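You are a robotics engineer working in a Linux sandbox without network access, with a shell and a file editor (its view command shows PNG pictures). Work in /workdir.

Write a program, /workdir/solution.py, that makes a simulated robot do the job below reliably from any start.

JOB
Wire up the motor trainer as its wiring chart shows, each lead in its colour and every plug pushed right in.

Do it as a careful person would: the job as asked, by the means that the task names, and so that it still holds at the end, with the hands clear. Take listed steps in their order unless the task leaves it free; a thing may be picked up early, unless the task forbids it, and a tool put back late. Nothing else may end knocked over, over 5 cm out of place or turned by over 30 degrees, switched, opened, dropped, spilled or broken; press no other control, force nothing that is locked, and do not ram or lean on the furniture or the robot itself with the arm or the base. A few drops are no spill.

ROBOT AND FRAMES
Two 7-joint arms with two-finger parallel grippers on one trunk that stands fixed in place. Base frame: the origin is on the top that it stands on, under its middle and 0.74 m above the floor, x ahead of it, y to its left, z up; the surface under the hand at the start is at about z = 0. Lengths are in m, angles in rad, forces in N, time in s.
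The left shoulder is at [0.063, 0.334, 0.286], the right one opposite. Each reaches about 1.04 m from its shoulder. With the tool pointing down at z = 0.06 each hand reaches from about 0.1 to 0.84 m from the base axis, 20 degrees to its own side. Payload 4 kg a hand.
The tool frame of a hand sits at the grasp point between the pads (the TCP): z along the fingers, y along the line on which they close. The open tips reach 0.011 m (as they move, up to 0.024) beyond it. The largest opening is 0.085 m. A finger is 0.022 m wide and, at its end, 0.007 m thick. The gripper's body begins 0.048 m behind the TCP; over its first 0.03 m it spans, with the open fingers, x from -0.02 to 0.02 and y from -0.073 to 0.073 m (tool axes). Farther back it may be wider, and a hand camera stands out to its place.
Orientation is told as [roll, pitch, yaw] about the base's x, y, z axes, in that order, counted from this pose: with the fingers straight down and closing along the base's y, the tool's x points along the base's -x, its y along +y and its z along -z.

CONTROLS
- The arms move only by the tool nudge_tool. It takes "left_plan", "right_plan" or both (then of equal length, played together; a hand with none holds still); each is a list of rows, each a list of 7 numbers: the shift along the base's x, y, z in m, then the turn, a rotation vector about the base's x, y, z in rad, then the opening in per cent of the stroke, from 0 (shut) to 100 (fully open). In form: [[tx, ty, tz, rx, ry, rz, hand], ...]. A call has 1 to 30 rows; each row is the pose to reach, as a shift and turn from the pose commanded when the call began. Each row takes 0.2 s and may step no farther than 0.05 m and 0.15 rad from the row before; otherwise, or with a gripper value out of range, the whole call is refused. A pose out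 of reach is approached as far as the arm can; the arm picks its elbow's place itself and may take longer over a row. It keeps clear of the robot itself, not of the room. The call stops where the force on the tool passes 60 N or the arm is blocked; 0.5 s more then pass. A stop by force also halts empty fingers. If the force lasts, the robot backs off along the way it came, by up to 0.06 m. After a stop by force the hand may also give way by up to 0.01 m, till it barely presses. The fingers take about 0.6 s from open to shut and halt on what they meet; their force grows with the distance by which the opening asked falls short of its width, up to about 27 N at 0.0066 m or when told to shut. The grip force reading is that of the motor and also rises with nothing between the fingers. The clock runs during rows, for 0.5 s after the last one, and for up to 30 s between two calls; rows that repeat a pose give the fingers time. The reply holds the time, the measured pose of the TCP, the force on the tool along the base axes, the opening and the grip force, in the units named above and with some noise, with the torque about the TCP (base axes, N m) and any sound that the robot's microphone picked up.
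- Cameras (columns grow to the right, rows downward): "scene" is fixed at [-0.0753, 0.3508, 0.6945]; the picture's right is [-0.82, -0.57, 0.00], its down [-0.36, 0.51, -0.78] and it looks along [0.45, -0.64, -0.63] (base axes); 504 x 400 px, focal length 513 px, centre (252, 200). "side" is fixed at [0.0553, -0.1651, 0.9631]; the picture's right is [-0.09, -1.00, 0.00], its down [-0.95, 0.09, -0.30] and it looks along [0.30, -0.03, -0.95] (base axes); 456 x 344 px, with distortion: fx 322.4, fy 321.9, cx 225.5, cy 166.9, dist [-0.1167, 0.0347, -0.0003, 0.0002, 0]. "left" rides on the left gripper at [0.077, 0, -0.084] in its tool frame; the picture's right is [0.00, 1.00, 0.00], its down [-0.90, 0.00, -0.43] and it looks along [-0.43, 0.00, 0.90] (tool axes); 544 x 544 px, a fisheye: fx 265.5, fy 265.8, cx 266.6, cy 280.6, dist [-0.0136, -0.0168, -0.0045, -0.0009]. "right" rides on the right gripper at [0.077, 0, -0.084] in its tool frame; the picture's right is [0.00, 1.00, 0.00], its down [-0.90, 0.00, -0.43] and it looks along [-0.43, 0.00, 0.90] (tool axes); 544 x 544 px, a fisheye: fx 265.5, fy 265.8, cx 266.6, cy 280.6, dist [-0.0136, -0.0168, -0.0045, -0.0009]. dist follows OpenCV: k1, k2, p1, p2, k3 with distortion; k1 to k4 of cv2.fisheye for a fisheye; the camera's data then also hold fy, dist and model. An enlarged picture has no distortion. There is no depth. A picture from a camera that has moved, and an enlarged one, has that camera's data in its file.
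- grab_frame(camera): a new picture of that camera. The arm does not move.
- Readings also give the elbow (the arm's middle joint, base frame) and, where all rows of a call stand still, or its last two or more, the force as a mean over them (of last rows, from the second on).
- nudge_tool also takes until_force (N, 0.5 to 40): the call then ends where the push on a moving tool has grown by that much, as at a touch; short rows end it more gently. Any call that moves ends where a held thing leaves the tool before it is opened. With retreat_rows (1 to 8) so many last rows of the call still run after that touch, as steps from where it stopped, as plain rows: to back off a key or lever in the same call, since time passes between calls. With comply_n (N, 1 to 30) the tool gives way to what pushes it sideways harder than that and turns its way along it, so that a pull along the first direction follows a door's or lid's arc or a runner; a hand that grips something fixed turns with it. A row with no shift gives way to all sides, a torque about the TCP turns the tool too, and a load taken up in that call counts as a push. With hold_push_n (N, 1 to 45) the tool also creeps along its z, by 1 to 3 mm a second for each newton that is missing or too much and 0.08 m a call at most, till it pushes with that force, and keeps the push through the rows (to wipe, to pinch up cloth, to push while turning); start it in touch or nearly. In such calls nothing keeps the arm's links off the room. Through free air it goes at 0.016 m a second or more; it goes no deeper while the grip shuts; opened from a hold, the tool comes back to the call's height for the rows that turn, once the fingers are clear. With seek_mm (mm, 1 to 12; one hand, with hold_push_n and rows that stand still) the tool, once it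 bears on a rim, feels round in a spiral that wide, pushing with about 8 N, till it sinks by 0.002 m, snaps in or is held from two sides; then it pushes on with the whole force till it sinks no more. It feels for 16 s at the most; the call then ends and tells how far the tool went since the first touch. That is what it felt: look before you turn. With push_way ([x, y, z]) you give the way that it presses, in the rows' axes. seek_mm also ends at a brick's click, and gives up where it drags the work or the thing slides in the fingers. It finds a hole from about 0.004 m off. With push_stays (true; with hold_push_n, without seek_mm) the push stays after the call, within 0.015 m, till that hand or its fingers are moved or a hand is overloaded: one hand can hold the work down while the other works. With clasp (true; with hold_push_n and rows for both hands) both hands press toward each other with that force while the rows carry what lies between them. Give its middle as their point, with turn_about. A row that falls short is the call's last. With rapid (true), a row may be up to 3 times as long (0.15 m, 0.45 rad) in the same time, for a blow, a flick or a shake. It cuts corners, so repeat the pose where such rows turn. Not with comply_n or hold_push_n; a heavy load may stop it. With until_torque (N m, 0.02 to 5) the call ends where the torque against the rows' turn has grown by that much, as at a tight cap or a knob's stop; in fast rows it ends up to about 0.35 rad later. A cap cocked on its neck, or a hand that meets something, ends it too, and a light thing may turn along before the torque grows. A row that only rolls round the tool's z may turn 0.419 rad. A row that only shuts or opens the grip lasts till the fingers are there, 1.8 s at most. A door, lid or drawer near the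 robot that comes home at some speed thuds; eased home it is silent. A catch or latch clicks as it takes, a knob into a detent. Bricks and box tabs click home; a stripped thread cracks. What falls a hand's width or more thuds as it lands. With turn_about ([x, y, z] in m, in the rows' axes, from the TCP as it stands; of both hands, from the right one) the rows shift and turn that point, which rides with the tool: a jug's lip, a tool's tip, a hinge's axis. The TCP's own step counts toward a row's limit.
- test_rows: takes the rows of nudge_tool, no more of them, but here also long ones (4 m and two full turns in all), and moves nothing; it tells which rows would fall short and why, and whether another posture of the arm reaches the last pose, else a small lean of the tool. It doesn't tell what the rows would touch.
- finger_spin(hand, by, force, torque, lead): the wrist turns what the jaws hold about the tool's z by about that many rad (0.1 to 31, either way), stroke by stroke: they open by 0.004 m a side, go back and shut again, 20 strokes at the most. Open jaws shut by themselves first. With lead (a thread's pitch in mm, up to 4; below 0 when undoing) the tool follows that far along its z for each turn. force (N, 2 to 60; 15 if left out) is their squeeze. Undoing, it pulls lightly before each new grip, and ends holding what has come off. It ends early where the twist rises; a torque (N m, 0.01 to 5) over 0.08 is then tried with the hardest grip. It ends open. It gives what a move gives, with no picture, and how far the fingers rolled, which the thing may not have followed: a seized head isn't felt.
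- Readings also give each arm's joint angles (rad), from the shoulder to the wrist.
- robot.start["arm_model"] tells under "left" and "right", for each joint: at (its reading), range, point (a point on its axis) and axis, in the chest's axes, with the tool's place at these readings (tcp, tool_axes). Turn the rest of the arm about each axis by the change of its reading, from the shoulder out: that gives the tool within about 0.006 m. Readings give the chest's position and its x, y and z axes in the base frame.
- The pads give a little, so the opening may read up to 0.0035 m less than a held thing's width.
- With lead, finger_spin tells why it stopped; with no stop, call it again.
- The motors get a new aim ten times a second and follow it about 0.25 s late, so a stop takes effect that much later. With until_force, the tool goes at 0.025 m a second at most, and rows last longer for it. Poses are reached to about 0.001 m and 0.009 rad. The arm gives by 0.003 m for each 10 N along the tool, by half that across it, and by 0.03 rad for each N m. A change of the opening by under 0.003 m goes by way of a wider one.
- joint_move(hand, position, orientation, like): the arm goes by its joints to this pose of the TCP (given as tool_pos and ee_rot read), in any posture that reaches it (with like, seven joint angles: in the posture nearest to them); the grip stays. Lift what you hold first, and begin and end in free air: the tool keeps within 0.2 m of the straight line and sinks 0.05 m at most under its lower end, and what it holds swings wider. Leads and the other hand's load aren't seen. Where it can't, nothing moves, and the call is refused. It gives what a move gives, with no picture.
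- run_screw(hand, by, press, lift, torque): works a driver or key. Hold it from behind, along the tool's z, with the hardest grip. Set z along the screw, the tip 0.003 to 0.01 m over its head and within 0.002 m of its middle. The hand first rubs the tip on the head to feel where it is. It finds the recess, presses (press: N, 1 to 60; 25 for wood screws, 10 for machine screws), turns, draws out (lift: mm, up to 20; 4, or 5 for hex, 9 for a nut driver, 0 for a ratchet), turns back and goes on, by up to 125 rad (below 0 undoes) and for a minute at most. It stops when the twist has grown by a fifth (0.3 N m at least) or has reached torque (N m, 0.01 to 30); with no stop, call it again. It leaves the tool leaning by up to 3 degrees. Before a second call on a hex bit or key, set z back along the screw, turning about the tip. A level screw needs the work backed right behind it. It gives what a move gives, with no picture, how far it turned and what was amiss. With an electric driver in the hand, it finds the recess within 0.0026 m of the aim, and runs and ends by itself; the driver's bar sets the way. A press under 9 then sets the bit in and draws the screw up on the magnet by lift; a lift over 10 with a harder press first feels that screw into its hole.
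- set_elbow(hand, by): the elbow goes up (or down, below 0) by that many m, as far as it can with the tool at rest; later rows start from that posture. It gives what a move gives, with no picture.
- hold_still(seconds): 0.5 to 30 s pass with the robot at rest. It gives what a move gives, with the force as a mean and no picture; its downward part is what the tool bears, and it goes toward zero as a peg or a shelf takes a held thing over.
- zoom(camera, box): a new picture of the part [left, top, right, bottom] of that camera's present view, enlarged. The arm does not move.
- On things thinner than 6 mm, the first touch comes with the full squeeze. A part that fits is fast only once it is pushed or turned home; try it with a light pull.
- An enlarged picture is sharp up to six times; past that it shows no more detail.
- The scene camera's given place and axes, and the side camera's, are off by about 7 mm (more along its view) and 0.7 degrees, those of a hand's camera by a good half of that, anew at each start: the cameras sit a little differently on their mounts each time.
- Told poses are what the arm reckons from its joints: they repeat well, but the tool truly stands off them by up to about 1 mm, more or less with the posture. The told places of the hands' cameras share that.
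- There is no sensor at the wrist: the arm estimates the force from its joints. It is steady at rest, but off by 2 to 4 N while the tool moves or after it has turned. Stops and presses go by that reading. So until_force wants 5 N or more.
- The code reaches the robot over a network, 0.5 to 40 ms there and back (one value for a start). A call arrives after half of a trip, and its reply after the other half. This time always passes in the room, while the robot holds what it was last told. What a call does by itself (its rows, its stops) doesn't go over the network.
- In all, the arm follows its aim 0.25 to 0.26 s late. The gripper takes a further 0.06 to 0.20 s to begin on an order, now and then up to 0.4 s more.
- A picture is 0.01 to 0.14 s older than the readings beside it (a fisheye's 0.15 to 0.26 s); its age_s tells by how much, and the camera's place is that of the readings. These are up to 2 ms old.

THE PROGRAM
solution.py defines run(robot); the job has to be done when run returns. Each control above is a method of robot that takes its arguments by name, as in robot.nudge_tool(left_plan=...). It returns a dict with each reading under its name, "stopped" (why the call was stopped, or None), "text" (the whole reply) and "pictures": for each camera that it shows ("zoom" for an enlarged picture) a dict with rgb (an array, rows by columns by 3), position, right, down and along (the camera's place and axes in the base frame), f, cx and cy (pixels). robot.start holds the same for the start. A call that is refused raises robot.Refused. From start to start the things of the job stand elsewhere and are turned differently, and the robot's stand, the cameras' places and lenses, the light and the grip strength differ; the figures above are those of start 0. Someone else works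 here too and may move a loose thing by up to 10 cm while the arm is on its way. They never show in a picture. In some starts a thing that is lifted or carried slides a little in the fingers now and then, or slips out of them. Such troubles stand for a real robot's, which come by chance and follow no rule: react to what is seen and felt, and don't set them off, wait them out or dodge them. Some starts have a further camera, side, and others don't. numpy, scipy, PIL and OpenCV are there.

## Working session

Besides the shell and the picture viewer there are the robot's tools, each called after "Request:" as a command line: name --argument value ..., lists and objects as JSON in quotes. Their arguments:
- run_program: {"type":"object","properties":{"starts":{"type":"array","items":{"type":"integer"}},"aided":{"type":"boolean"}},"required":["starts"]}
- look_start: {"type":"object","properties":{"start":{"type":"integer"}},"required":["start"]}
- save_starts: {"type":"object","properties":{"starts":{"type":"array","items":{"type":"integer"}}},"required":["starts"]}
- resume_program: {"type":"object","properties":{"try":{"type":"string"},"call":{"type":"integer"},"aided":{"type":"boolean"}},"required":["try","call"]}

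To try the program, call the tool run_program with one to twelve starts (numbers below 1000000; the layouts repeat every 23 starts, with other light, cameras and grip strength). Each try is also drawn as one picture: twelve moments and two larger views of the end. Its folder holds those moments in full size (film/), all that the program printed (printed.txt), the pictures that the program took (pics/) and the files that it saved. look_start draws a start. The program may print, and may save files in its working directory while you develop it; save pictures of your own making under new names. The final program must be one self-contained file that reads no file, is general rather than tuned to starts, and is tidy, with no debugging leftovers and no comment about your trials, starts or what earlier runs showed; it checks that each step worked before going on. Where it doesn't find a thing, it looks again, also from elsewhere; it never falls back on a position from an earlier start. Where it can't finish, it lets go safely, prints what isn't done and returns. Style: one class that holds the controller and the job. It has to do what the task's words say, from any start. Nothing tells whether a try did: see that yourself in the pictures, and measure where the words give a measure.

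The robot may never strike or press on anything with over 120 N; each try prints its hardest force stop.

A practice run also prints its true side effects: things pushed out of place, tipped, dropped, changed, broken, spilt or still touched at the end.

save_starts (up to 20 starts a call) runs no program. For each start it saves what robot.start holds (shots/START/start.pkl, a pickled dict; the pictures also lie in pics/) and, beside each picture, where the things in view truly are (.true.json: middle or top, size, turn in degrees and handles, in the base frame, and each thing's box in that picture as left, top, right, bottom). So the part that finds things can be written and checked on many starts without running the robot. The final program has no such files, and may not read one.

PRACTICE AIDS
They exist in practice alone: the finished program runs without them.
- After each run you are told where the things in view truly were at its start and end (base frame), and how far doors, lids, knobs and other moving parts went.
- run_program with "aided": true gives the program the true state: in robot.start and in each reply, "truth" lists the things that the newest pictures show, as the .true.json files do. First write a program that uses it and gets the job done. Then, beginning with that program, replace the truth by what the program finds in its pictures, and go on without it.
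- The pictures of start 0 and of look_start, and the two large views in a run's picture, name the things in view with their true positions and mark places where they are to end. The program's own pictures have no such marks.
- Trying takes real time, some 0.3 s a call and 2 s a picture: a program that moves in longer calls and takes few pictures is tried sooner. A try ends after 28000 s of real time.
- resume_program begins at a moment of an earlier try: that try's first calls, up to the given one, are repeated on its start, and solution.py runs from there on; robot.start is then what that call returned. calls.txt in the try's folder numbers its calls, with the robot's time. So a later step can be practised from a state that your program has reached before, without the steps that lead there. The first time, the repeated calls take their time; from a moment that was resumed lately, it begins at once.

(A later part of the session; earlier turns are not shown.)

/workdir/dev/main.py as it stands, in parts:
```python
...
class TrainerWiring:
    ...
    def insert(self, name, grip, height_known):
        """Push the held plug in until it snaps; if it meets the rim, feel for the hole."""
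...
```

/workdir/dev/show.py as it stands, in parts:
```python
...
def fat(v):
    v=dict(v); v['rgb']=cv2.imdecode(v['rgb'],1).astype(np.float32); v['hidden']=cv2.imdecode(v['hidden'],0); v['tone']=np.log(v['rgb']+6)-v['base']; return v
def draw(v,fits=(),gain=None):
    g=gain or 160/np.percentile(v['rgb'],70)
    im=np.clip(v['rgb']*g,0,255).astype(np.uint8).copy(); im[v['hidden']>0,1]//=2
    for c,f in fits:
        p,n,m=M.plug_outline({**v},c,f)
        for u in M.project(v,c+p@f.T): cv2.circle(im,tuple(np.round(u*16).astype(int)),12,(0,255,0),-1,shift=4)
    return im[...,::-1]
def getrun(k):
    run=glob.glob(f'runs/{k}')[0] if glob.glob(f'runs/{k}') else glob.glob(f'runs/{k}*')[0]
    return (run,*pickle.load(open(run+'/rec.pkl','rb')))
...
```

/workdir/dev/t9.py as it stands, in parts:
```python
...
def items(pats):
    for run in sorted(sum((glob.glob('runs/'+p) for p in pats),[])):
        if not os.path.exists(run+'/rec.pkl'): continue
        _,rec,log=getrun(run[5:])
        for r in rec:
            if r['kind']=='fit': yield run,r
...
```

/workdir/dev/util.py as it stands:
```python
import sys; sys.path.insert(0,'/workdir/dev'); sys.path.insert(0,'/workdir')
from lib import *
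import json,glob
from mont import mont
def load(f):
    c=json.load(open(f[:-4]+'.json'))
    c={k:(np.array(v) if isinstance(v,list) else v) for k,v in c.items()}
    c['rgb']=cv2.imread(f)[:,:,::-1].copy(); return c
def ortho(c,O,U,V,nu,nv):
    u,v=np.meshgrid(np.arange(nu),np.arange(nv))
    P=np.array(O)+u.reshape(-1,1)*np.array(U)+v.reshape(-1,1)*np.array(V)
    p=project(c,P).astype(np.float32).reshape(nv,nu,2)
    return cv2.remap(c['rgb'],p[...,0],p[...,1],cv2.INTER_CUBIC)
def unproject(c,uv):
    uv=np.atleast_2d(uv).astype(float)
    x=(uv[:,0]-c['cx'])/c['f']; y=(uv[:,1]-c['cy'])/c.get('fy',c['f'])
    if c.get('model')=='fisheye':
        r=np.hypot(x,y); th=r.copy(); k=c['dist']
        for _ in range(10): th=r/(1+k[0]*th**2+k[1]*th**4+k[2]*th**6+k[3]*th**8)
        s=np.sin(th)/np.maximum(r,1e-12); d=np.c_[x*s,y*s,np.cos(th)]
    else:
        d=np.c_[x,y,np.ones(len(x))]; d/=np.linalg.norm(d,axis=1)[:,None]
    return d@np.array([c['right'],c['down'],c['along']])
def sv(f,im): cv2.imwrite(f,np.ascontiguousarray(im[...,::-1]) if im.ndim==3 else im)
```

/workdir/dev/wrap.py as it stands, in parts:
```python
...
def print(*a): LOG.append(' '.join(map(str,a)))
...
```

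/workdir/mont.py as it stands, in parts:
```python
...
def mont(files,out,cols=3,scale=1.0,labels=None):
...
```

View /workdir/v/a.png

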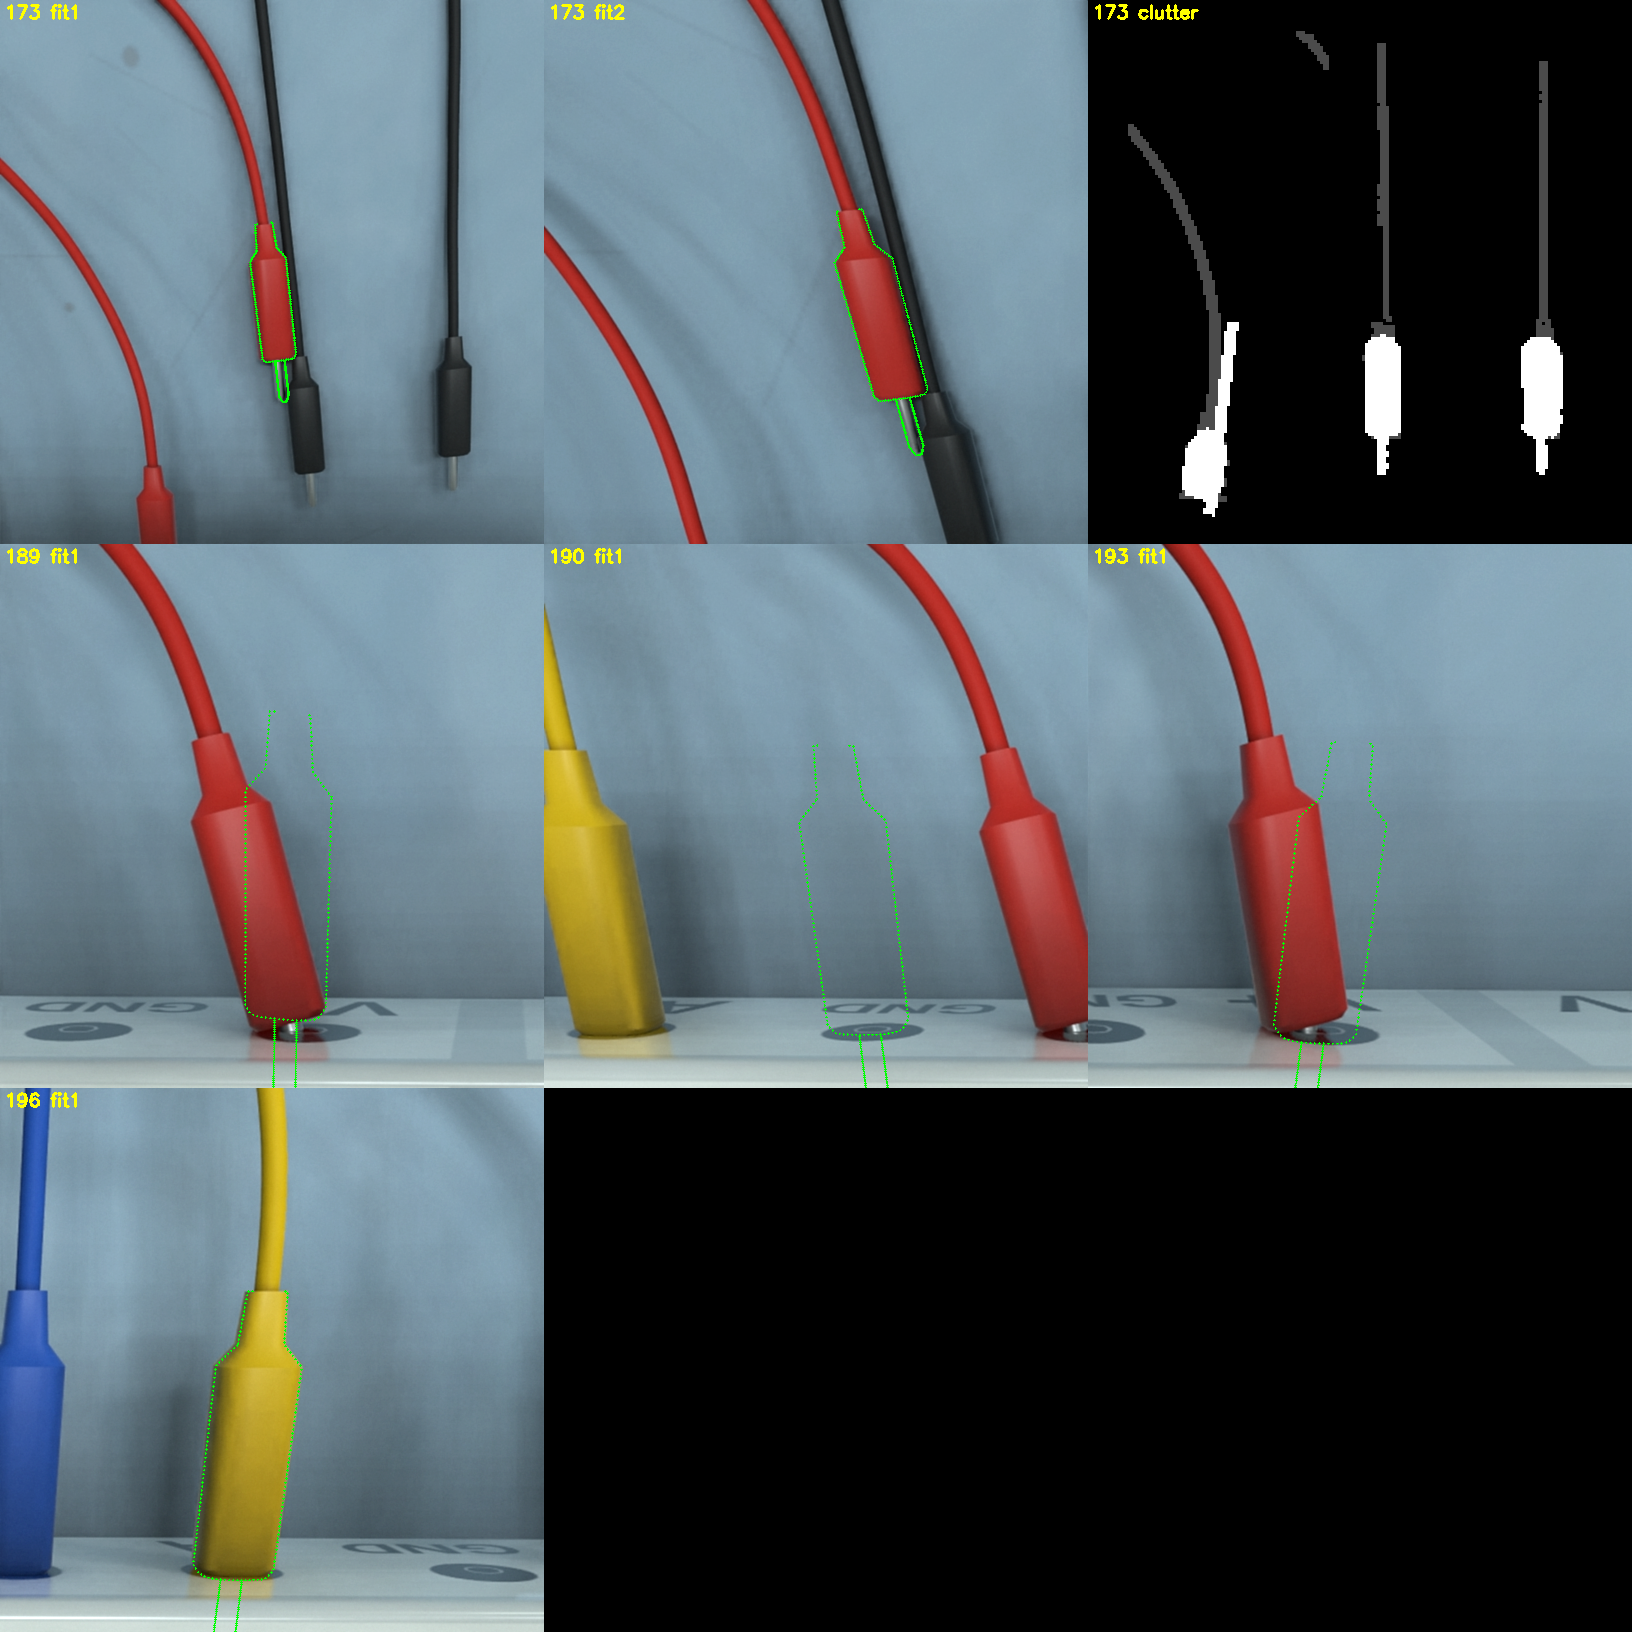

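```bash
cd /workdir; cat > dev/t31.py <<'E'
"""closing calls: duration, width, what followed"""
import glob,pickle,sys,numpy as np,collections
rows=[]
for run in sorted(sum((glob.glob('runs/'+g) for g in sys.argv[1:]),[])):
    try: rec,log=pickle.load(open(run+'/rec.pkl','rb'))
    except Exception: continue
    L=[l for l in log if 't' in l[3]]
    for a,b,c in zip(L,L[1:],L[2:]):
        n,name,kw,r=b
        if name!='nudge_tool': continue
        h='left' if 'left_plan' in kw else 'right'; P=np.array(kw[h+'_plan'])
        if len(P)==2 and not P[:,:6].round(6).any() and P[0,6]==0 and a[3][h+'_grip_width']>0.015:
            rows.append((run[5:8]+'/'+run.split('start')[1],n,round(r['t']-a[3]['t'],1),r[h+'_grip_width'],r[h+'_tool_pos'][2],r[h+'_gripper_force'],c[3][h+'_grip_width'],'stop' if c[3]['stopped'] else ''))
print(len(rows)); print(sorted(collections.Counter(r[2] for r in rows).items()))
print(sorted(collections.Counter(round(r[3]*1e4) for r in rows).items()))
for r in rows:
    if r[2]>1.8 or r[7] or 0.0123<r[3]<0.0138: print(r)
E
python3 dev/t31.py '02[1-9]_*' '03[12]_*' | cut -c1-700; python3 - <<'E'
import pickle
rec,log=pickle.load(open('/workdir/runs/032_start512445/rec.pkl','rb'))
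for n,name,kw,r in log:
    if n in (180,):
        print(kw); print(r['text'][:330]); print(r['text'][-200:])
E
grep -n "" runs/032_start512445/calls.txt | sed -n '178,183p' | cut -c1-200
```

```text
893
[(1.0, 3), (1.1, 370), (1.2, 105), (1.3, 324), (1.4, 50), (1.5, 24), (1.6, 3), (1.7, 4), (1.9, 1), (2.1, 3), (5.7, 6)]
[(0, 3), (4, 1), (8, 1), (28, 4), (29, 2), (32, 1), (56, 2), (57, 1), (59, 1), (60, 1), (61, 1), (112, 1), (115, 1), (118, 10), (119, 112), (120, 241), (121, 94), (122, 31), (123, 26), (124, 26), (125, 35), (126, 2), (127, 58), (128, 93), (129, 63), (130, 10), (131, 12), (132, 25), (133, 26), (137, 2), (143, 2), (147, 2), (152, 1), (154, 1), (156, 1)]
('021/252304', 81, 1.3, 0.0131, 0.0263, 34.0, 0.0131, '')
('021/252304', 177, 1.1, 0.0129, 0.0262, 34.0, 0.0129, '')
('021/253231', 81, 1.3, 0.0129, 0.0262, 41.9, 0.0129, '')
('021/276134', 81, 1.1, 0.0132, 0.0257, 37.0, 0.0132, '')
('021/276134', 130, 1.3, 0.0129, 0.0258, 36.7, 0.0129, '')
('021/276134', 179, 1.1, 0.0129, 0.0281, 36.7, 0.0123, '')
('021/276134', 228, 1.4, 0.0132, 0.0273, 36.7, 0.0132, '')
('021/280828', 81, 1.1, 0.0128, 0.026, 34.6, 0.0124, '')
('021/280828', 129, 1.6, 0.0128, 0.0259, 34.8, 0.0128, '')
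('021/280828', 177, 1.1, 0.0132, 0.0258, 35.1, 0.0132, '')
('021/280828', 225, 1.2, 0.0128, 0.0267, 34.6, 0.0128, '')
('021/302082', 81, 1.2, 0.0127, 0.0268, 21.2, 0.0127, '')
('021/302082', 105, 1.3, 0.0124, 0.026, 21.2, 0.0124, '')
('021/302082', 157, 1.1, 0.0124, 0.0281, 21.6, 0.0124, '')
('021/302082', 181, 1.2, 0.0127, 0.0253, 21.9, 0.0127, '')
('021/302082', 231, 1.3, 0.0127, 0.0259, 21.9, 0.0124, '')
('021/310968', 81, 1.1, 0.0129, 0.0257, 44.3, 0.0129, '')
('021/318013', 105, 1.1, 0.0128, 0.0259, 41.4, 0.0128, '')
('021/318013', 153, 1.1, 0.0128, 0.0266, 41.1, 0.0128, '')
('021/318013', 201, 1.3, 0.0128, 0.026, 41.4, 0.0128, '')
('021/318013', 225, 1.1, 0.0124, 0.0255, 41.5, 0.0128, '')
('021/327085', 78, 1.3, 0.0127, 0.026, 39.8, 0.0127, '')
('021/327085', 126, 1.2, 0.0127, 0.0265, 40.0, 0.0127, '')
('021/327085', 174, 1.3, 0.0127, 0.0261, 39.9, 0.0124, '')
('021/327085', 222, 1.3, 0.0132, 0.0276, 39.6, 0.0127, '')
('021/438364', 81, 1.2, 0.0129, 0.0259, 43.4, 0.0129, '')
('021/438364', 154, 1.3, 0.0129, 0.0256, 43.6, 0.0129, '')
('021/438364', 227, 1.3, 0.0133, 0.0269, 43.9, 0.0122, '')
('021/475079', 81, 1.1, 0.0133, 0.0259, 23.3, 0.0133, '')
('021/475079', 177, 1.2, 0.0128, 0.0258, 23.5, 0.0128, '')
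('021/475079', 225, 1.3, 0.0133, 0.0269, 23.5, 0.0128, '')
('021/815090', 81, 1.5, 0.0131, 0.0261, 33.5, 0.0131, '')
('021/815090', 129, 1.3, 0.0127, 0.0262, 33.4, 0.0127, '')
('021/815090', 201, 1.5, 0.0127, 0.0258, 34.0, 0.0127, '')
('021/815090', 228, 1.1, 0.0127, 0.0281, 33.4, 0.0127, '')
('021/945472', 81, 1.1, 0.0129, 0.0257, 24.8, 0.0121, '')
('021/945472', 129, 1.3, 0.0129, 0.0258, 24.7, 0.0129, '')
('021/945472', 177, 1.1, 0.0129, 0.0281, 24.8, 0.0129, '')
('021/945472', 227, 1.3, 0.0129, 0.0258, 25.0, 0.0129, '')
('022/267785', 81, 1.3, 0.0128, 0.0259, 20.7, 0.0128, '')
('022/267785', 224, 1.1, 0.0128, 0.027, 21.1, 0.0128, '')
('022/267785', 275, 1.1, 0.0125, 0.0277, 20.8, 0.0125, '')
('022/29552', 81, 1.2, 0.0128, 0.0259, 27.9, 0.0128, '')
('022/29552', 129, 1.1, 0.0128, 0.0259, 27.9, 0.0128, '')
('022/29552', 181, 1.4, 0.0133, 0.026, 27.5, 0.0128, '')
('022/29552', 229, 1.3, 0.0128, 0.0274, 27.3, 0.0128, '')
('022/36762', 81, 1.3, 0.0131, 0.0248, 20.5, 0.0131, '')
('022/36762', 129, 1.2, 0.0127, 0.0258, 20.6, 0.0127, '')
('022/36762', 177, 1.3, 0.0127, 0.0261, 20.3, 0.0127, '')
('022/388463', 81, 1.1, 0.013, 0.0258, 39.3, 0.013, '')
('022/388463', 153, 1.1, 0.0133, 0.0261, 39.4, 0.0133, '')
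('022/388463', 177, 1.1, 0.0133, 0.028, 40.0, 0.0133, '')
('022/541384', 130, 1.1, 0.0125, 0.0285, 38.5, 0.0119, '')
('022/541384', 154, 1.2, 0.0129, 0.0255, 38.5, 0.0129, '')
('022/541384', 178, 1.2, 0.0125, 0.0266, 38.6, 0.0125, '')
('022/541384', 229, 1.3, 0.0129, 0.0275, 38.7, 0.0129, '')
('022/554258', 177, 1.1, 0.0128, 0.0269, 39.9, 0.0128, '')
('022/554258', 225, 1.1, 0.0128, 0.0274, 39.6, 0.0128, '')
('022/611703', 81, 1.1, 0.0132, 0.0259, 34.8, 0.0132, '')
('022/611703', 129, 1.3, 0.0127, 0.0258, 34.7, 0.0127, '')
('022/611703', 201, 1.1, 0.0127, 0.0258, 34.4, 0.0127, '')
('022/611703', 225, 1.1, 0.0124, 0.0278, 35.0, 0.0124, '')
('022/611703', 244, 1.1, 0.0127, 0.0265, 35.1, 0.0127, '')
('022/633605', 81, 1.3, 0.0128, 0.0258, 37.5, 0.0128, '')
('022/633605', 129, 1.3, 0.0125, 0.0265, 37.9, 0.0125, '')
('022/633605', 180, 1.3, 0.0128, 0.0259, 37.6, 0.0128, '')
('022/633605', 228, 1.3, 0.0128, 0.0266, 37.8, 0.0128, '')
('022/714581', 81, 1.3, 0.0132, 0.0263, 37.0, 0.0132, '')
('022/714581', 129, 1.3, 0.0127, 0.0259, 36.5, 0.0127, '')
('022/714581', 177, 1.3, 0.0127, 0.0272, 36.6, 0.0127, '')
('022/714581', 229, 1.3, 0.0125, 0.0272, 36.8, 0.0125, '')
('022/727654', 105, 1.2, 0.0129, 0.0262, 26.5, 0.0129, '')
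('022/727654', 153, 1.1, 0.0133, 0.0261, 26.4, 0.0133, '')
('022/727654', 177, 1.1, 0.0129, 0.0264, 26.9, 0.0129, '')
('022/727654', 225, 1.1, 0.0133, 0.0277, 27.1, 0.0129, '')
('022/829924', 105, 1.2, 0.0128, 0.0262, 36.9, 0.0128, '')
('022/829924', 242, 1.1, 0.0128, 0.0285, 36.7, 0.0124, '')
('022/88212', 154, 1.1, 0.0129, 0.0258, 26.7, 0.0129, '')
('022/88212', 179, 1.3, 0.0125, 0.0279, 26.5, 0.0125, '')
('022/88212', 227, 1.1, 0.0125, 0.0274, 26.8, 0.0125, '')
('023/15967', 81, 1.1, 0.0132, 0.0258, 22.5, 0.0132, '')
('023/15967', 129, 1.3, 0.0132, 0.0277, 22.7, 0.0132, '')
('023/15967', 202, 1.1, 0.0129, 0.0261, 22.7, 0.0129, '')
('023/15967', 232, 1.1, 0.0125, 0.0273, 22.5, 0.0119, '')
('023/181706', 81, 1.1, 0.0132, 0.0259, 28.0, 0.0132, '')
('023/181706', 129, 1.1, 0.0128, 0.0273, 27.7, 0.0128, '')
('023/181706', 202, 1.1, 0.0128, 0.0255, 28.1, 0.0128, '')
('023/181706', 245, 1.1, 0.0128, 0.0261, 27.7, 0.0128, '')
('023/274988', 81, 1.4, 0.0125, 0.0268, 31.2, 0.0125, '')
('023/274988', 178, 1.3, 0.0129, 0.0259, 31.6, 0.0129, '')
('023/274988', 228, 1.3, 0.0133, 0.026, 31.8, 0.0125, '')
('023/298529', 105, 1.1, 0.0128, 0.0263, 26.6, 0.0128, '')
('023/298529', 154, 5.7, 0.0147, 0.0285, 26.3, 0.0195, '')
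('023/298529', 183, 1.1, 0.0128, 0.0264, 26.7, 0.0128, '')
('023/298529', 212, 1.3, 0.0125, 0.0289, 26.2, 0.012, '')
('023/298529', 298, 1.3, 0.0128, 0.0261, 27.0, 0.0128, '')
('023/373243', 130, 1.1, 0.0129, 0.0257, 37.7, 0.0129, '')
('023/373243', 231, 1.1, 0.0129, 0.0257, 38.2, 0.0129, '')
('023/417833', 105, 1.1, 0.0129, 0.026, 34.8, 0.0129, '')
('023/417833', 225, 1.3, 0.0129, 0.026, 34.6, 0.0129, '')
('023/569597', 78, 1.3, 0.0127, 0.0264, 27.9, 0.0121, '')
('023/569597', 126, 1.1, 0.0133, 0.0261, 27.5, 0.0121, '')
('023/569597', 174, 1.3, 0.0127, 0.0261, 27.4, 0.0121, '')
('023/569597', 223, 1.3, 0.0127, 0.0273, 27.7, 0.0127, '')
('023/684861', 81, 1.1, 0.0128, 0.0259, 42.7, 0.0128, '')
('023/684861', 129, 1.1, 0.0128, 0.0259, 42.9, 0.0125, '')
('023/684861', 177, 1.5, 0.0128, 0.0258, 42.5, 0.0128, '')
('023/684861', 255, 1.1, 0.0128, 0.0259, 42.7, 0.0128, '')
('023/72737', 81, 1.1, 0.0127, 0.0264, 27.8, 0.0127, '')
('023/72737', 129, 1.1, 0.0125, 0.0261, 27.7, 0.0125, '')
('023/72737', 177, 1.3, 0.0127, 0.0284, 28.4, 0.0127, '')
('023/72737', 227, 1.3, 0.0127, 0.0265, 27.9, 0.0127, '')
('023/824015', 81, 1.1, 0.0132, 0.026, 33.7, 0.0132, '')
('023/824015', 129, 1.3, 0.0124, 0.026, 33.9, 0.0124, '')
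('023/824015', 229, 1.1, 0.0132, 0.0271, 34.5, 0.0128, '')
('023/874313', 81, 1.1, 0.0133, 0.026, 37.4, 0.0133, '')
('023/874313', 177, 1.2, 0.013, 0.0258, 37.6, 0.013, '')
('023/874313', 225, 1.2, 0.013, 0.0262, 37.6, 0.013, '')
('023/942434', 81, 1.3, 0.0124, 0.026, 32.1, 0.0124, '')
('023/942434', 129, 1.1, 0.0128, 0.0259, 31.7, 0.0128, '')
('023/942434', 153, 1.1, 0.0124, 0.0259, 31.8, 0.012, '')
('023/942434', 177, 1.1, 0.0128, 0.0285, 32.6, 0.0128, '')
('023/942434', 225, 1.1, 0.0128, 0.0258, 32.1, 0.0128, '')
('024/0', 178, 1.3, 0.0131, 0.0257, 26.9, 0.012, '')
('024/0', 228, 1.3, 0.0127, 0.0262, 27.1, 0.0127, '')
('024/10', 154, 1.2, 0.0127, 0.0265, 36.4, 0.0127, '')
('024/10', 180, 1.3, 0.0132, 0.0276, 36.7, 0.0132, '')
('024/10', 230, 1.2, 0.0125, 0.0273, 37.0, 0.0125, '')
('024/10', 255, 1.1, 0.0125, 0.0527, 36.9, 0.012, '')
('024/10', 263, 1.1, 0.0127, 0.0529, 36.3, 0.0125, '')
('024/10', 271, 1.2, 0.012, 0.053, 36.4, 0.012, 'stop')
('024/10', 303, 1.3, 0.0127, 0.0526, 36.1, 0.0125, '')
('024/11', 81, 1.1, 0.0128, 0.0256, 21.8, 0.0124, '')
('024/11', 129, 1.1, 0.0124, 0.0254, 21.9, 0.0124, '')
('024/11', 177, 1.3, 0.0124, 0.0278, 21.5, 0.0124, '')
('024/11', 260, 1.2, 0.0124, 0.053, 21.5, 0.0124, '')
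('024/11', 268, 1.1, 0.0124, 0.053, 21.5, 0.0121, '')
('024/11', 300, 1.2, 0.0124, 0.0525, 21.4, 0.0124, '')
('024/17', 81, 1.3, 0.0127, 0.0255, 29.4, 0.0132, '')
('024/17', 129, 1.3, 0.0125, 0.0257, 29.5, 0.012, '')
('024/17', 177, 1.3, 0.0127, 0.0255, 30.2, 0.0127, '')
('024/17', 260, 1.1, 0.0125, 0.0528, 29.6, 0.012, '')
('024/17', 292, 1.1, 0.0127, 0.053, 29.7, 0.0125, '')
('024/2', 78, 1.2, 0.0133, 0.0257, 33.9, 0.0133, '')
('024/2', 126, 1.3, 0.0128, 0.0261, 34.0, 0.0128, '')
('024/2', 174, 1.3, 0.0128, 0.0269, 34.3, 0.0128, '')
('024/2', 222, 1.1, 0.0133, 0.0274, 33.7, 0.0128, '')
('024/2', 247, 1.3, 0.0128, 0.0528, 33.9, 0.0128, '')
('024/2', 255, 1.3, 0.0128, 0.0532, 33.7, 0.0128, '')
('024/2', 287, 1.2, 0.0133, 0.0529, 33.7, 0.0128, '')
('024/2', 303, 1.4, 0.0128, 0.0529, 33.9, 0.0128, '')
('024/298529', 105, 1.3, 0.0128, 0.026, 26.9, 0.0128, '')
('024/298529', 178, 1.1, 0.0128, 0.0259, 26.8, 0.0128, '')
('024/298529', 202, 1.3, 0.0128, 0.0258, 26.6, 0.0128, '')
('024/298529', 226, 1.1, 0.0125, 0.0258, 27.0, 0.0125, '')
('024/298529', 251, 1.3, 0.0128, 0.0531, 26.9, 0.0125, '')
('024/298529', 259, 1.3, 0.0125, 0.0525, 26.7, 0.0125, '')
('024/298529', 291, 1.3, 0.0128, 0.0534, 26.9, 0.0128, '')
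('024/298529', 307, 1.1, 0.0125, 0.0527, 26.9, 0.0125, '')
('025/120153', 81, 1.9, 0.0131, 0.0269, 27.9, 0.0131, '')
('025/120153', 181, 1.1, 0.0127, 0.0259, 27.8, 0.0127, '')
('025/141100', 81, 1.2, 0.0129, 0.0257, 20.7, 0.0133, '')
('025/141100', 201, 1.4, 0.0129, 0.0263, 20.9, 0.0129, '')
('025/141100', 244, 1.1, 0.0129, 0.0265, 21.0, 0.0129, '')
('025/226688', 105, 1.1, 0.0125, 0.0256, 38.0, 0.0125, '')
('025/226688', 154, 1.1, 0.0125, 0.0256, 37.8, 0.0125, '')
('025/226688', 178, 1.3, 0.0129, 0.0258, 37.9, 0.0129, '')
('025/226688', 228, 1.2, 0.0129, 0.0263, 37.8, 0.0132, '')
('025/245767', 105, 1.1, 0.0128, 0.0259, 41.9, 0.0128, '')
('025/245767', 178, 1.3, 0.0128, 0.0258, 41.6, 0.0128, '')
('025/245767', 202, 1.1, 0.0128, 0.0257, 41.3, 0.0128, '')
('025/269820', 81, 1.4, 0.0127, 0.026, 43.9, 0.0127, '')
('025/269820', 154, 1.2, 0.0127, 0.0258, 43.9, 0.0127, '')
('025/269820', 179, 1.3, 0.0124, 0.0283, 44.2, 0.0124, '')
('025/269820', 227, 1.1, 0.0127, 0.0278, 43.9, 0.0127, '')
('025/463797', 78, 1.1, 0.0131, 0.0259, 20.6, 0.0128, '')
('025/463797', 126, 1.1, 0.0128, 0.0257, 21.0, 0.0128, '')
('025/463797', 174, 1.1, 0.0131, 0.0273, 21.0, 0.0131, '')
('025/463797', 224, 1.0, 0.0131, 0.027, 20.7, 0.0128, '')
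('025/468514', 81, 1.5, 0.0128, 0.0262, 35.2, 0.0128, '')
('025/468514', 177, 1.3, 0.0128, 0.0273, 35.0, 0.0124, '')
('025/468514', 225, 1.1, 0.0128, 0.0258, 34.7, 0.0128, '')
('025/473261', 81, 1.1, 0.0127, 0.0255, 38.2, 0.0127, '')
('025/473261', 129, 1.2, 0.0127, 0.0263, 38.2, 0.0127, '')
('025/473261', 177, 1.2, 0.0133, 0.0256, 37.2, 0.0133, '')
('025/479813', 154, 1.2, 0.0128, 0.0254, 35.6, 0.0128, '')
('025/479813', 178, 1.3, 0.0125, 0.0271, 35.7, 0.0125, '')
('025/479813', 228, 1.1, 0.0128, 0.0271, 35.9, 0.0128, '')
('025/731520', 202, 1.1, 0.0131, 0.0259, 38.6, 0.0124, '')
('025/75482', 81, 1.5, 0.0127, 0.0257, 20.4, 0.0127, '')
('025/75482', 130, 1.3, 0.0127, 0.026, 21.0, 0.0127, '')
('025/75482', 179, 1.1, 0.0127, 0.028, 20.2, 0.0127, '')
('025/75482', 228, 1.1, 0.0127, 0.0274, 21.2, 0.0127, '')
('025/947100', 81, 1.3, 0.0133, 0.0255, 41.0, 0.0133, '')
('025/947100', 131, 1.3, 0.0125, 0.0259, 41.3, 0.0125, '')
('025/947100', 204, 1.3, 0.0128, 0.0259, 40.6, 0.0128, '')
('025/947100', 247, 1.1, 0.0128, 0.0256, 40.4, 0.0128, '')
('026/108542', 129, 1.1, 0.0128, 0.027, 36.7, 0.0128, '')
('026/108542', 202, 1.3, 0.0128, 0.0257, 35.7, 0.0121, '')
('026/108542', 306, 1.1, 0.0128, 0.0254, 35.7, 0.0123, '')
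('026/215745', 81, 1.2, 0.0129, 0.0258, 25.8, 0.0129, '')
('026/215745', 129, 1.1, 0.0129, 0.0272, 26.2, 0.0129, '')
('026/215745', 202, 1.1, 0.0129, 0.0257, 25.7, 0.0129, '')
('026/328614', 81, 1.3, 0.0125, 0.0259, 30.4, 0.0125, '')
('026/328614', 129, 1.3, 0.0129, 0.0262, 29.5, 0.0129, '')
('026/328614', 177, 1.4, 0.0129, 0.0257, 30.0, 0.0133, '')
('026/328614', 228, 1.3, 0.0129, 0.026, 29.5, 0.0129, '')
('026/332248', 81, 1.2, 0.0129, 0.026, 30.8, 0.0122, '')
('026/332248', 129, 1.2, 0.0129, 0.0284, 30.6, 0.0129, '')
('026/332248', 179, 1.1, 0.0129, 0.0255, 31.0, 0.0129, '')
('026/674856', 81, 1.1, 0.0129, 0.0263, 37.7, 0.0129, '')
('026/674856', 129, 1.1, 0.0129, 0.0266, 37.5, 0.0129, '')
('026/674856', 177, 1.1, 0.0133, 0.0262, 37.4, 0.0133, '')
('026/674856', 228, 1.1, 0.0129, 0.0256, 37.9, 0.0129, '')
('026/742371', 81, 1.3, 0.0124, 0.026, 30.0, 0.0124, '')
('026/742371', 178, 1.3, 0.0127, 0.0259, 30.8, 0.0127, '')
('026/742371', 228, 1.3, 0.0133, 0.0257, 30.9, 0.0133, '')
('026/843008', 105, 1.3, 0.0128, 0.0258, 25.3, 0.0128, '')
('026/843008', 153, 1.3, 0.0128, 0.026, 24.9, 0.0128, '')
('026/843008', 202, 1.2, 0.0128, 0.0255, 24.9, 0.0128, '')
('026/843008', 226, 1.1, 0.0128, 0.0256, 25.0, 0.0128, '')
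('026/928545', 105, 1.1, 0.0127, 0.0258, 27.2, 0.0127, '')
('026/928545', 178, 1.1, 0.0127, 0.0258, 26.8, 0.0127, '')
('026/928545', 202, 1.1, 0.0127, 0.0259, 26.9, 0.0127, '')
('026/928545', 226, 1.1, 0.0124, 0.0266, 26.4, 0.0124, '')
('027/196429', 81, 1.1, 0.0124, 0.0257, 31.9, 0.0124, '')
('027/196429', 265, 1.1, 0.0132, 0.0352, 31.7, 0.0132, '')
('027/242265', 81, 1.1, 0.0133, 0.0263, 38.7, 0.0133, '')
('027/242265', 131, 1.1, 0.0133, 0.0262, 39.1, 0.0133, '')
('027/242265', 204, 1.3, 0.0126, 0.0258, 39.0, 0.0118, '')
('027/242265', 247, 1.1, 0.0129, 0.0261, 39.0, 0.0129, '')
('027/314097', 81, 1.1, 0.0125, 0.026, 33.0, 0.0125, '')
('027/314097', 167, 1.1, 0.0128, 0.0294, 32.6, 0.0128, '')
('027/314097', 215, 1.1, 0.0128, 0.0259, 33.0, 0.0125, '')
('027/320420', 106, 1.2, 0.0129, 0.0256, 31.7, 0.0129, '')
('027/320420', 179, 1.1, 0.0129, 0.0261, 31.7, 0.0129, '')
('027/320420', 227, 1.1, 0.0133, 0.0271, 31.8, 0.0133, '')
('027/381467', 105, 1.1, 0.0129, 0.0261, 29.4, 0.0129, '')
('027/381467', 153, 1.3, 0.0129, 0.0257, 30.5, 0.0123, '')
('027/381467', 201, 1.1, 0.0129, 0.0258, 30.3, 0.0129, '')
('027/381467', 225, 1.1, 0.0129, 0.0261, 30.0, 0.0123, '')
('027/385487', 81, 1.1, 0.0132, 0.0257, 30.4, 0.0129, '')
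('027/385487', 154, 1.2, 0.0129, 0.0258, 31.0, 0.0129, '')
('027/385487', 227, 1.3, 0.0129, 0.0271, 30.2, 0.0129, '')
('027/403931', 81, 1.3, 0.0132, 0.0258, 34.5, 0.0128, '')
('027/403931', 129, 1.1, 0.0132, 0.0274, 34.3, 0.0132, '')
('027/403931', 202, 1.3, 0.0128, 0.0266, 35.4, 0.0128, '')
('027/403931', 281, 1.4, 0.0132, 0.0525, 34.6, 0.0132, '')
('027/463629', 81, 1.1, 0.0127, 0.0262, 37.8, 0.0127, '')
('027/463629', 129, 1.2, 0.0127, 0.0264, 37.8, 0.0127, '')
('027/463629', 201, 1.3, 0.0125, 0.0277, 38.0, 0.0125, '')
('027/463629', 225, 1.1, 0.0127, 0.0262, 37.3, 0.0127, '')
('027/514239', 81, 2.1, 0.0123, 0.026, 22.2, 0.0123, '')
('027/514239', 129, 1.0, 0.0129, 0.0259, 21.3, 0.0129, '')
('027/514239', 202, 1.1, 0.0129, 0.0264, 22.1, 0.0132, '')
('027/514239', 254, 1.3, 0.0132, 0.0527, 21.8, 0.0132, '')
('027/740848', 81, 1.4, 0.0132, 0.0256, 27.8, 0.0132, '')
('027/740848', 129, 1.2, 0.0128, 0.0263, 27.6, 0.0128, '')
('027/740848', 201, 1.1, 0.0128, 0.0258, 27.9, 0.0128, '')
('027/740848', 225, 1.4, 0.0124, 0.0259, 27.4, 0.0124, '')
('027/863946', 105, 1.3, 0.0129, 0.0263, 42.8, 0.0129, '')
('027/863946', 129, 1.1, 0.0129, 0.0261, 42.8, 0.0129, '')
('027/863946', 228, 1.3, 0.0129, 0.0274, 42.8, 0.0129, '')
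('027/944492', 105, 1.3, 0.0128, 0.0261, 26.6, 0.0128, '')
('027/944492', 157, 1.3, 0.0133, 0.0272, 26.9, 0.0133, '')
('027/944492', 207, 1.3, 0.0128, 0.0276, 26.5, 0.0128, '')
('028/12', 208, 1.1, 0.0131, 0.0257, 38.3, 0.0131, '')
('028/18', 183, 1.3, 0.0128, 0.0256, 37.0, 0.0128, '')
('028/18', 207, 1.1, 0.0124, 0.0254, 37.0, 0.0124, '')
('028/20', 182, 1.3, 0.0127, 0.0259, 33.5, 0.0127, '')
('028/20', 206, 1.1, 0.0125, 0.0268, 33.6, 0.0125, '')
('028/20', 272, 1.2, 0.0127, 0.0286, 33.4, 0.0127, '')
('028/20', 296, 1.3, 0.0127, 0.0299, 33.7, 0.0127, '')
('028/6', 154, 1.3, 0.0127, 0.0264, 22.1, 0.0127, '')
('028/6', 178, 1.1, 0.0132, 0.0262, 22.5, 0.0132, '')
('028/6', 203, 1.3, 0.0125, 0.0281, 22.1, 0.0125, '')
('028/6', 239, 1.5, 0.0132, 0.0269, 22.3, 0.0132, '')
('028/6', 290, 1.1, 0.0127, 0.0281, 22.0, 0.0125, '')
('028/6', 315, 1.1, 0.0132, 0.0527, 21.8, 0.0132, '')
('028/7', 178, 1.1, 0.0129, 0.0272, 43.8, 0.0119, '')
('028/7', 202, 1.4, 0.0129, 0.0263, 44.3, 0.0125, '')
('028/9', 81, 1.3, 0.013, 0.0261, 45.0, 0.013, '')
('028/9', 205, 1.1, 0.013, 0.0532, 44.8, 0.013, '')
('028/9', 213, 1.3, 0.013, 0.0535, 44.8, 0.013, '')
('028/9', 344, 1.3, 0.0133, 0.0527, 44.9, 0.0133, '')
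('028/9', 484, 1.1, 0.0119, 0.0284, 44.6, 0.0119, 'stop')
('028/9', 605, 1.1, 0.013, 0.053, 45.3, 0.013, '')
('028/9', 657, 1.3, 0.013, 0.0533, 44.6, 0.0122, '')
('028/9', 826, 1.1, 0.013, 0.0263, 44.8, 0.0122, '')
('029/32', 81, 1.2, 0.0129, 0.0265, 24.7, 0.0129, '')
('029/32', 301, 1.2, 0.0129, 0.0529, 24.7, 0.0123, '')
('029/43', 181, 1.3, 0.0124, 0.0253, 34.9, 0.0124, '')
('029/43', 205, 1.3, 0.0128, 0.0267, 35.0, 0.0128, '')
('029/43', 252, 1.1, 0.0137, 0.0255, 34.5, 0.0137, '')
('029/43', 277, 1.4, 0.0137, 0.053, 34.8, 0.0137, '')
('029/43', 285, 1.2, 0.0124, 0.0531, 34.3, 0.0124, '')
('029/5', 189, 1.1, 0.0131, 0.0256, 29.1, 0.0131, '')
('029/5', 248, 1.2, 0.0131, 0.0266, 29.2, 0.0131, '')
('029/5', 296, 1.5, 0.0128, 0.0279, 28.6, 0.0128, '')
('029/9', 81, 1.2, 0.013, 0.0261, 44.7, 0.013, '')
('029/9', 379, 1.3, 0.0133, 0.0279, 44.9, 0.0133, '')
('029/9', 404, 1.1, 0.0133, 0.053, 44.3, 0.0133, '')
('031/305859', 57, 2.1, 0.0121, 0.0268, 41.4, 0.0121, '')
('031/305859', 81, 1.1, 0.0132, 0.0263, 42.6, 0.0132, '')
('031/305859', 129, 1.3, 0.0128, 0.026, 41.4, 0.0128, '')
('031/305859', 178, 5.7, 0.0147, 0.0284, 42.2, 0.0205, '')
('031/305859', 208, 5.7, 0.0156, 0.0286, 41.6, 0.0205, '')
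('031/305859', 305, 1.3, 0.0128, 0.0257, 41.9, 0.0128, '')
('031/305859', 357, 1.1, 0.0132, 0.0528, 42.2, 0.0132, '')
('032/139684', 81, 2.1, 0.0125, 0.0264, 39.7, 0.0125, '')
('032/139684', 202, 1.3, 0.0127, 0.0257, 39.9, 0.0127, '')
('032/139684', 229, 1.1, 0.0125, 0.0284, 40.4, 0.0125, '')
('032/174099', 105, 1.3, 0.0128, 0.0259, 27.0, 0.0128, '')
('032/174099', 202, 1.2, 0.0128, 0.0255, 26.7, 0.0128, '')
('032/174099', 226, 1.3, 0.0128, 0.0258, 26.7, 0.0128, '')
('032/241029', 105, 1.4, 0.0128, 0.0261, 37.6, 0.0128, '')
('032/241029', 153, 1.1, 0.0128, 0.0262, 36.7, 0.0128, '')
('032/241029', 202, 1.1, 0.0124, 0.0258, 36.7, 0.0124, '')
('032/241029', 226, 1.2, 0.0128, 0.0259, 37.1, 0.0128, '')
('032/344986', 81, 1.1, 0.0128, 0.026, 25.5, 0.0128, '')
('032/344986', 105, 1.3, 0.0124, 0.0258, 25.8, 0.012, '')
('032/344986', 153, 1.5, 0.0128, 0.026, 25.7, 0.0128, '')
('032/344986', 178, 1.4, 0.0124, 0.0284, 25.8, 0.0124, '')
('032/344986', 226, 1.2, 0.0128, 0.0261, 25.7, 0.0128, '')
('032/381441', 81, 1.3, 0.0126, 0.0251, 31.0, 0.0126, '')
('032/381441', 129, 1.1, 0.0129, 0.0255, 30.4, 0.0129, '')
('032/381441', 178, 1.1, 0.0129, 0.0288, 31.1, 0.0129, '')
('032/381441', 226, 1.1, 0.0129, 0.0254, 31.2, 0.0129, '')
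('032/381441', 251, 1.1, 0.0129, 0.0531, 31.3, 0.0129, '')
('032/479900', 81, 1.1, 0.0125, 0.0264, 41.7, 0.0122, '')
('032/479900', 129, 1.3, 0.0128, 0.0276, 41.4, 0.0128, '')
('032/479900', 178, 5.7, 0.0154, 0.0286, 41.6, 0.0195, '')
('032/479900', 232, 1.1, 0.0128, 0.0265, 42.0, 0.0128, '')
('032/479900', 259, 1.3, 0.0125, 0.0283, 42.1, 0.0125, '')
('032/479900', 284, 1.3, 0.0128, 0.0527, 42.2, 0.0128, '')
('032/512445', 81, 1.2, 0.0127, 0.0258, 25.8, 0.0127, '')
('032/512445', 129, 1.2, 0.0127, 0.026, 25.7, 0.0133, '')
('032/512445', 180, 5.7, 0.0124, 0.0283, 25.7, 0.0, 'stop')
('032/512445', 214, 1.1, 0.0127, 0.0505, 26.2, 0.0124, 'stop')
('032/512445', 247, 1.3, 0.0124, 0.0257, 26.0, 0.0124, '')
('032/512445', 271, 1.1, 0.0124, 0.0285, 26.0, 0.0124, '')
('032/512445', 361, 1.7, 0.0133, 0.0284, 25.4, 0.0133, '')
('032/520939', 105, 1.3, 0.0132, 0.0259, 23.6, 0.0132, '')
('032/520939', 153, 1.3, 0.0128, 0.0256, 24.0, 0.0128, '')
('032/520939', 202, 1.1, 0.0128, 0.0261, 23.4, 0.0128, '')
('032/520939', 226, 1.3, 0.0128, 0.0255, 23.5, 0.0128, '')
('032/59644', 129, 1.1, 0.0129, 0.0263, 36.8, 0.0129, '')
('032/59644', 178, 5.7, 0.0152, 0.0283, 37.1, 0.0195, '')
('032/59644', 208, 1.3, 0.0125, 0.0293, 36.7, 0.0119, '')
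('032/59644', 232, 1.3, 0.0129, 0.026, 36.6, 0.0125, '')
('032/59644', 259, 1.1, 0.0125, 0.0283, 36.6, 0.0125, '')
('032/771018', 105, 1.3, 0.0127, 0.0255, 21.6, 0.0127, '')
('032/771018', 202, 1.1, 0.0127, 0.026, 21.7, 0.0127, '')
('032/771018', 226, 1.1, 0.0127, 0.0261, 21.8, 0.0123, '')
('032/790128', 81, 1.1, 0.0128, 0.0257, 41.7, 0.0128, '')
('032/790128', 153, 1.1, 0.0128, 0.0264, 41.9, 0.0128, '')
('032/790128', 226, 1.1, 0.0128, 0.0262, 41.8, 0.0124, '')
('032/81107', 81, 1.1, 0.0128, 0.0263, 24.2, 0.0128, '')
('032/81107', 153, 1.2, 0.0128, 0.026, 23.6, 0.0128, '')
('032/81107', 178, 1.1, 0.0125, 0.0287, 23.8, 0.0125, '')
('032/81107', 226, 1.3, 0.0125, 0.0259, 23.4, 0.0125, '')
{'left_plan': [[0.0, 0.0, 0.0, 0.0, 0.0, 0.0, 0.0], [0.0, 0.0, 0.0, 0.0, 0.0, 0.0, 0.0]]}
t: 310.6
left_tool_pos: [0.3043, 0.0108, 0.0283]
left_ee_rot: [-0.002, 0.004, 0.12]
left_wrist_force: [1.1, 2.6, 0.0]
left_mean force: [1.15, 2.65, 0.33]
left_torque: [-0.39, 0.06, -0.11]
left_grip_width: 0.0124
left_gripper_force: 25.7
left_joint angles: [0.632, 0.712, -0.403, 1.995, 0.52, 0.536, 1.62]
left_elbow: [0.284, 0.173
ght_elbow: [-0.0211, -0.3439, 0.6981]
left joints allow a turn about the tool's z of: [2.094, -6.283]
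chest position: [0.0, 0.0, 0.2858]
chest axes: [[1.0, 0.0, 0.0], [0.0, 1.0, 0.0], [0.0, 0.0, 1.0]]
178:178 303.7 s nudge_tool
179:179 304.9 s nudge_tool
180:180 310.6 s nudge_tool
181:181 312.2 s nudge_tool
182:182 315.2 s nudge_tool
183:183 316.6 s nudge_tool
```

```bash
cd /workdir; python3 dev/t29.py '032_*' | cut -c1-600; grep -E "socket " runs/032_start381441/log.txt | cut -c1-70 | head -8;  grep -E "socket " runs/032_start479900/log.txt | cut -c1-70 | sed -n '9,16p'; python3 - <<'E'
import sys; sys.path.insert(0,'/workdir/dev')
from show import *
ims=[];lab=[]
for k,n in (('023_start298529',154),('031_start305859',178),('031_start305859',208),('032_start479900',178),('032_start59644',178),('032_start139684',178)):
    run,rec,log=getrun(k)
    r=[r for r in rec if r['kind']=='fit' and r['n']<n and not r.get('held') and not r.get('socket') and len(r['views'])==1][-1]
    ims.append(cv2.resize(draw(fat(r['views'][0]),[r['out'][1:3]]),(400,400))); lab.append(f'{k[:3]} {k[9:]} {n}')
mont(ims,'v/a.png',3,1,lab)
E
```

```text
landed on target side 3 0 
   032/5:12V(-73,4) 16 F2 | 032/5:12V(-75,5) 16 F1 | 032/5:12V(-72,5) 16 F2
no sweep 1 0 
   032/5:V+(-78,7) -0 F2
  socket 12V score 0.89 [0.8, 0.4, 0.3] 
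  socket 0V score 0.64 [0.8, 0.6, 0.2] 
  socket V+ score 0.98 [0.9, 0.1, 0.1] 
  socket GND score 0.92 [0.8, -0.1, 0.3] 
  socket A score 0.84 [0.8, 0.5, 0.5] 
  socket B score 0.90 [0.9, 0.8, 0.1] 
  socket M1 score 0.93 [0.9, 0.4, -0.0] 
  socket M2 score 0.94 [1.0, 0.1, 0.2] 
  socket 12V score 0.88 [0.7, 1.0, 0.5] 
  socket 0V score 0.65 [0.8, 0.8, 0.3] 
  socket V+ score 0.99 [0.8, 0.4, -0.0] 
  socket GND score 0.91 [0.8, 0.4, 0.2] 
  socket A score 0.89 [0.6, 0.4, 0.4] 
  socket B score 0.99 [0.7, 0.6, 0.1] 
  socket M1 score 0.98 [0.5, 0.3, 0.2] 
  socket M2 score 0.92 [0.7, -0.1, 0.2] 
```

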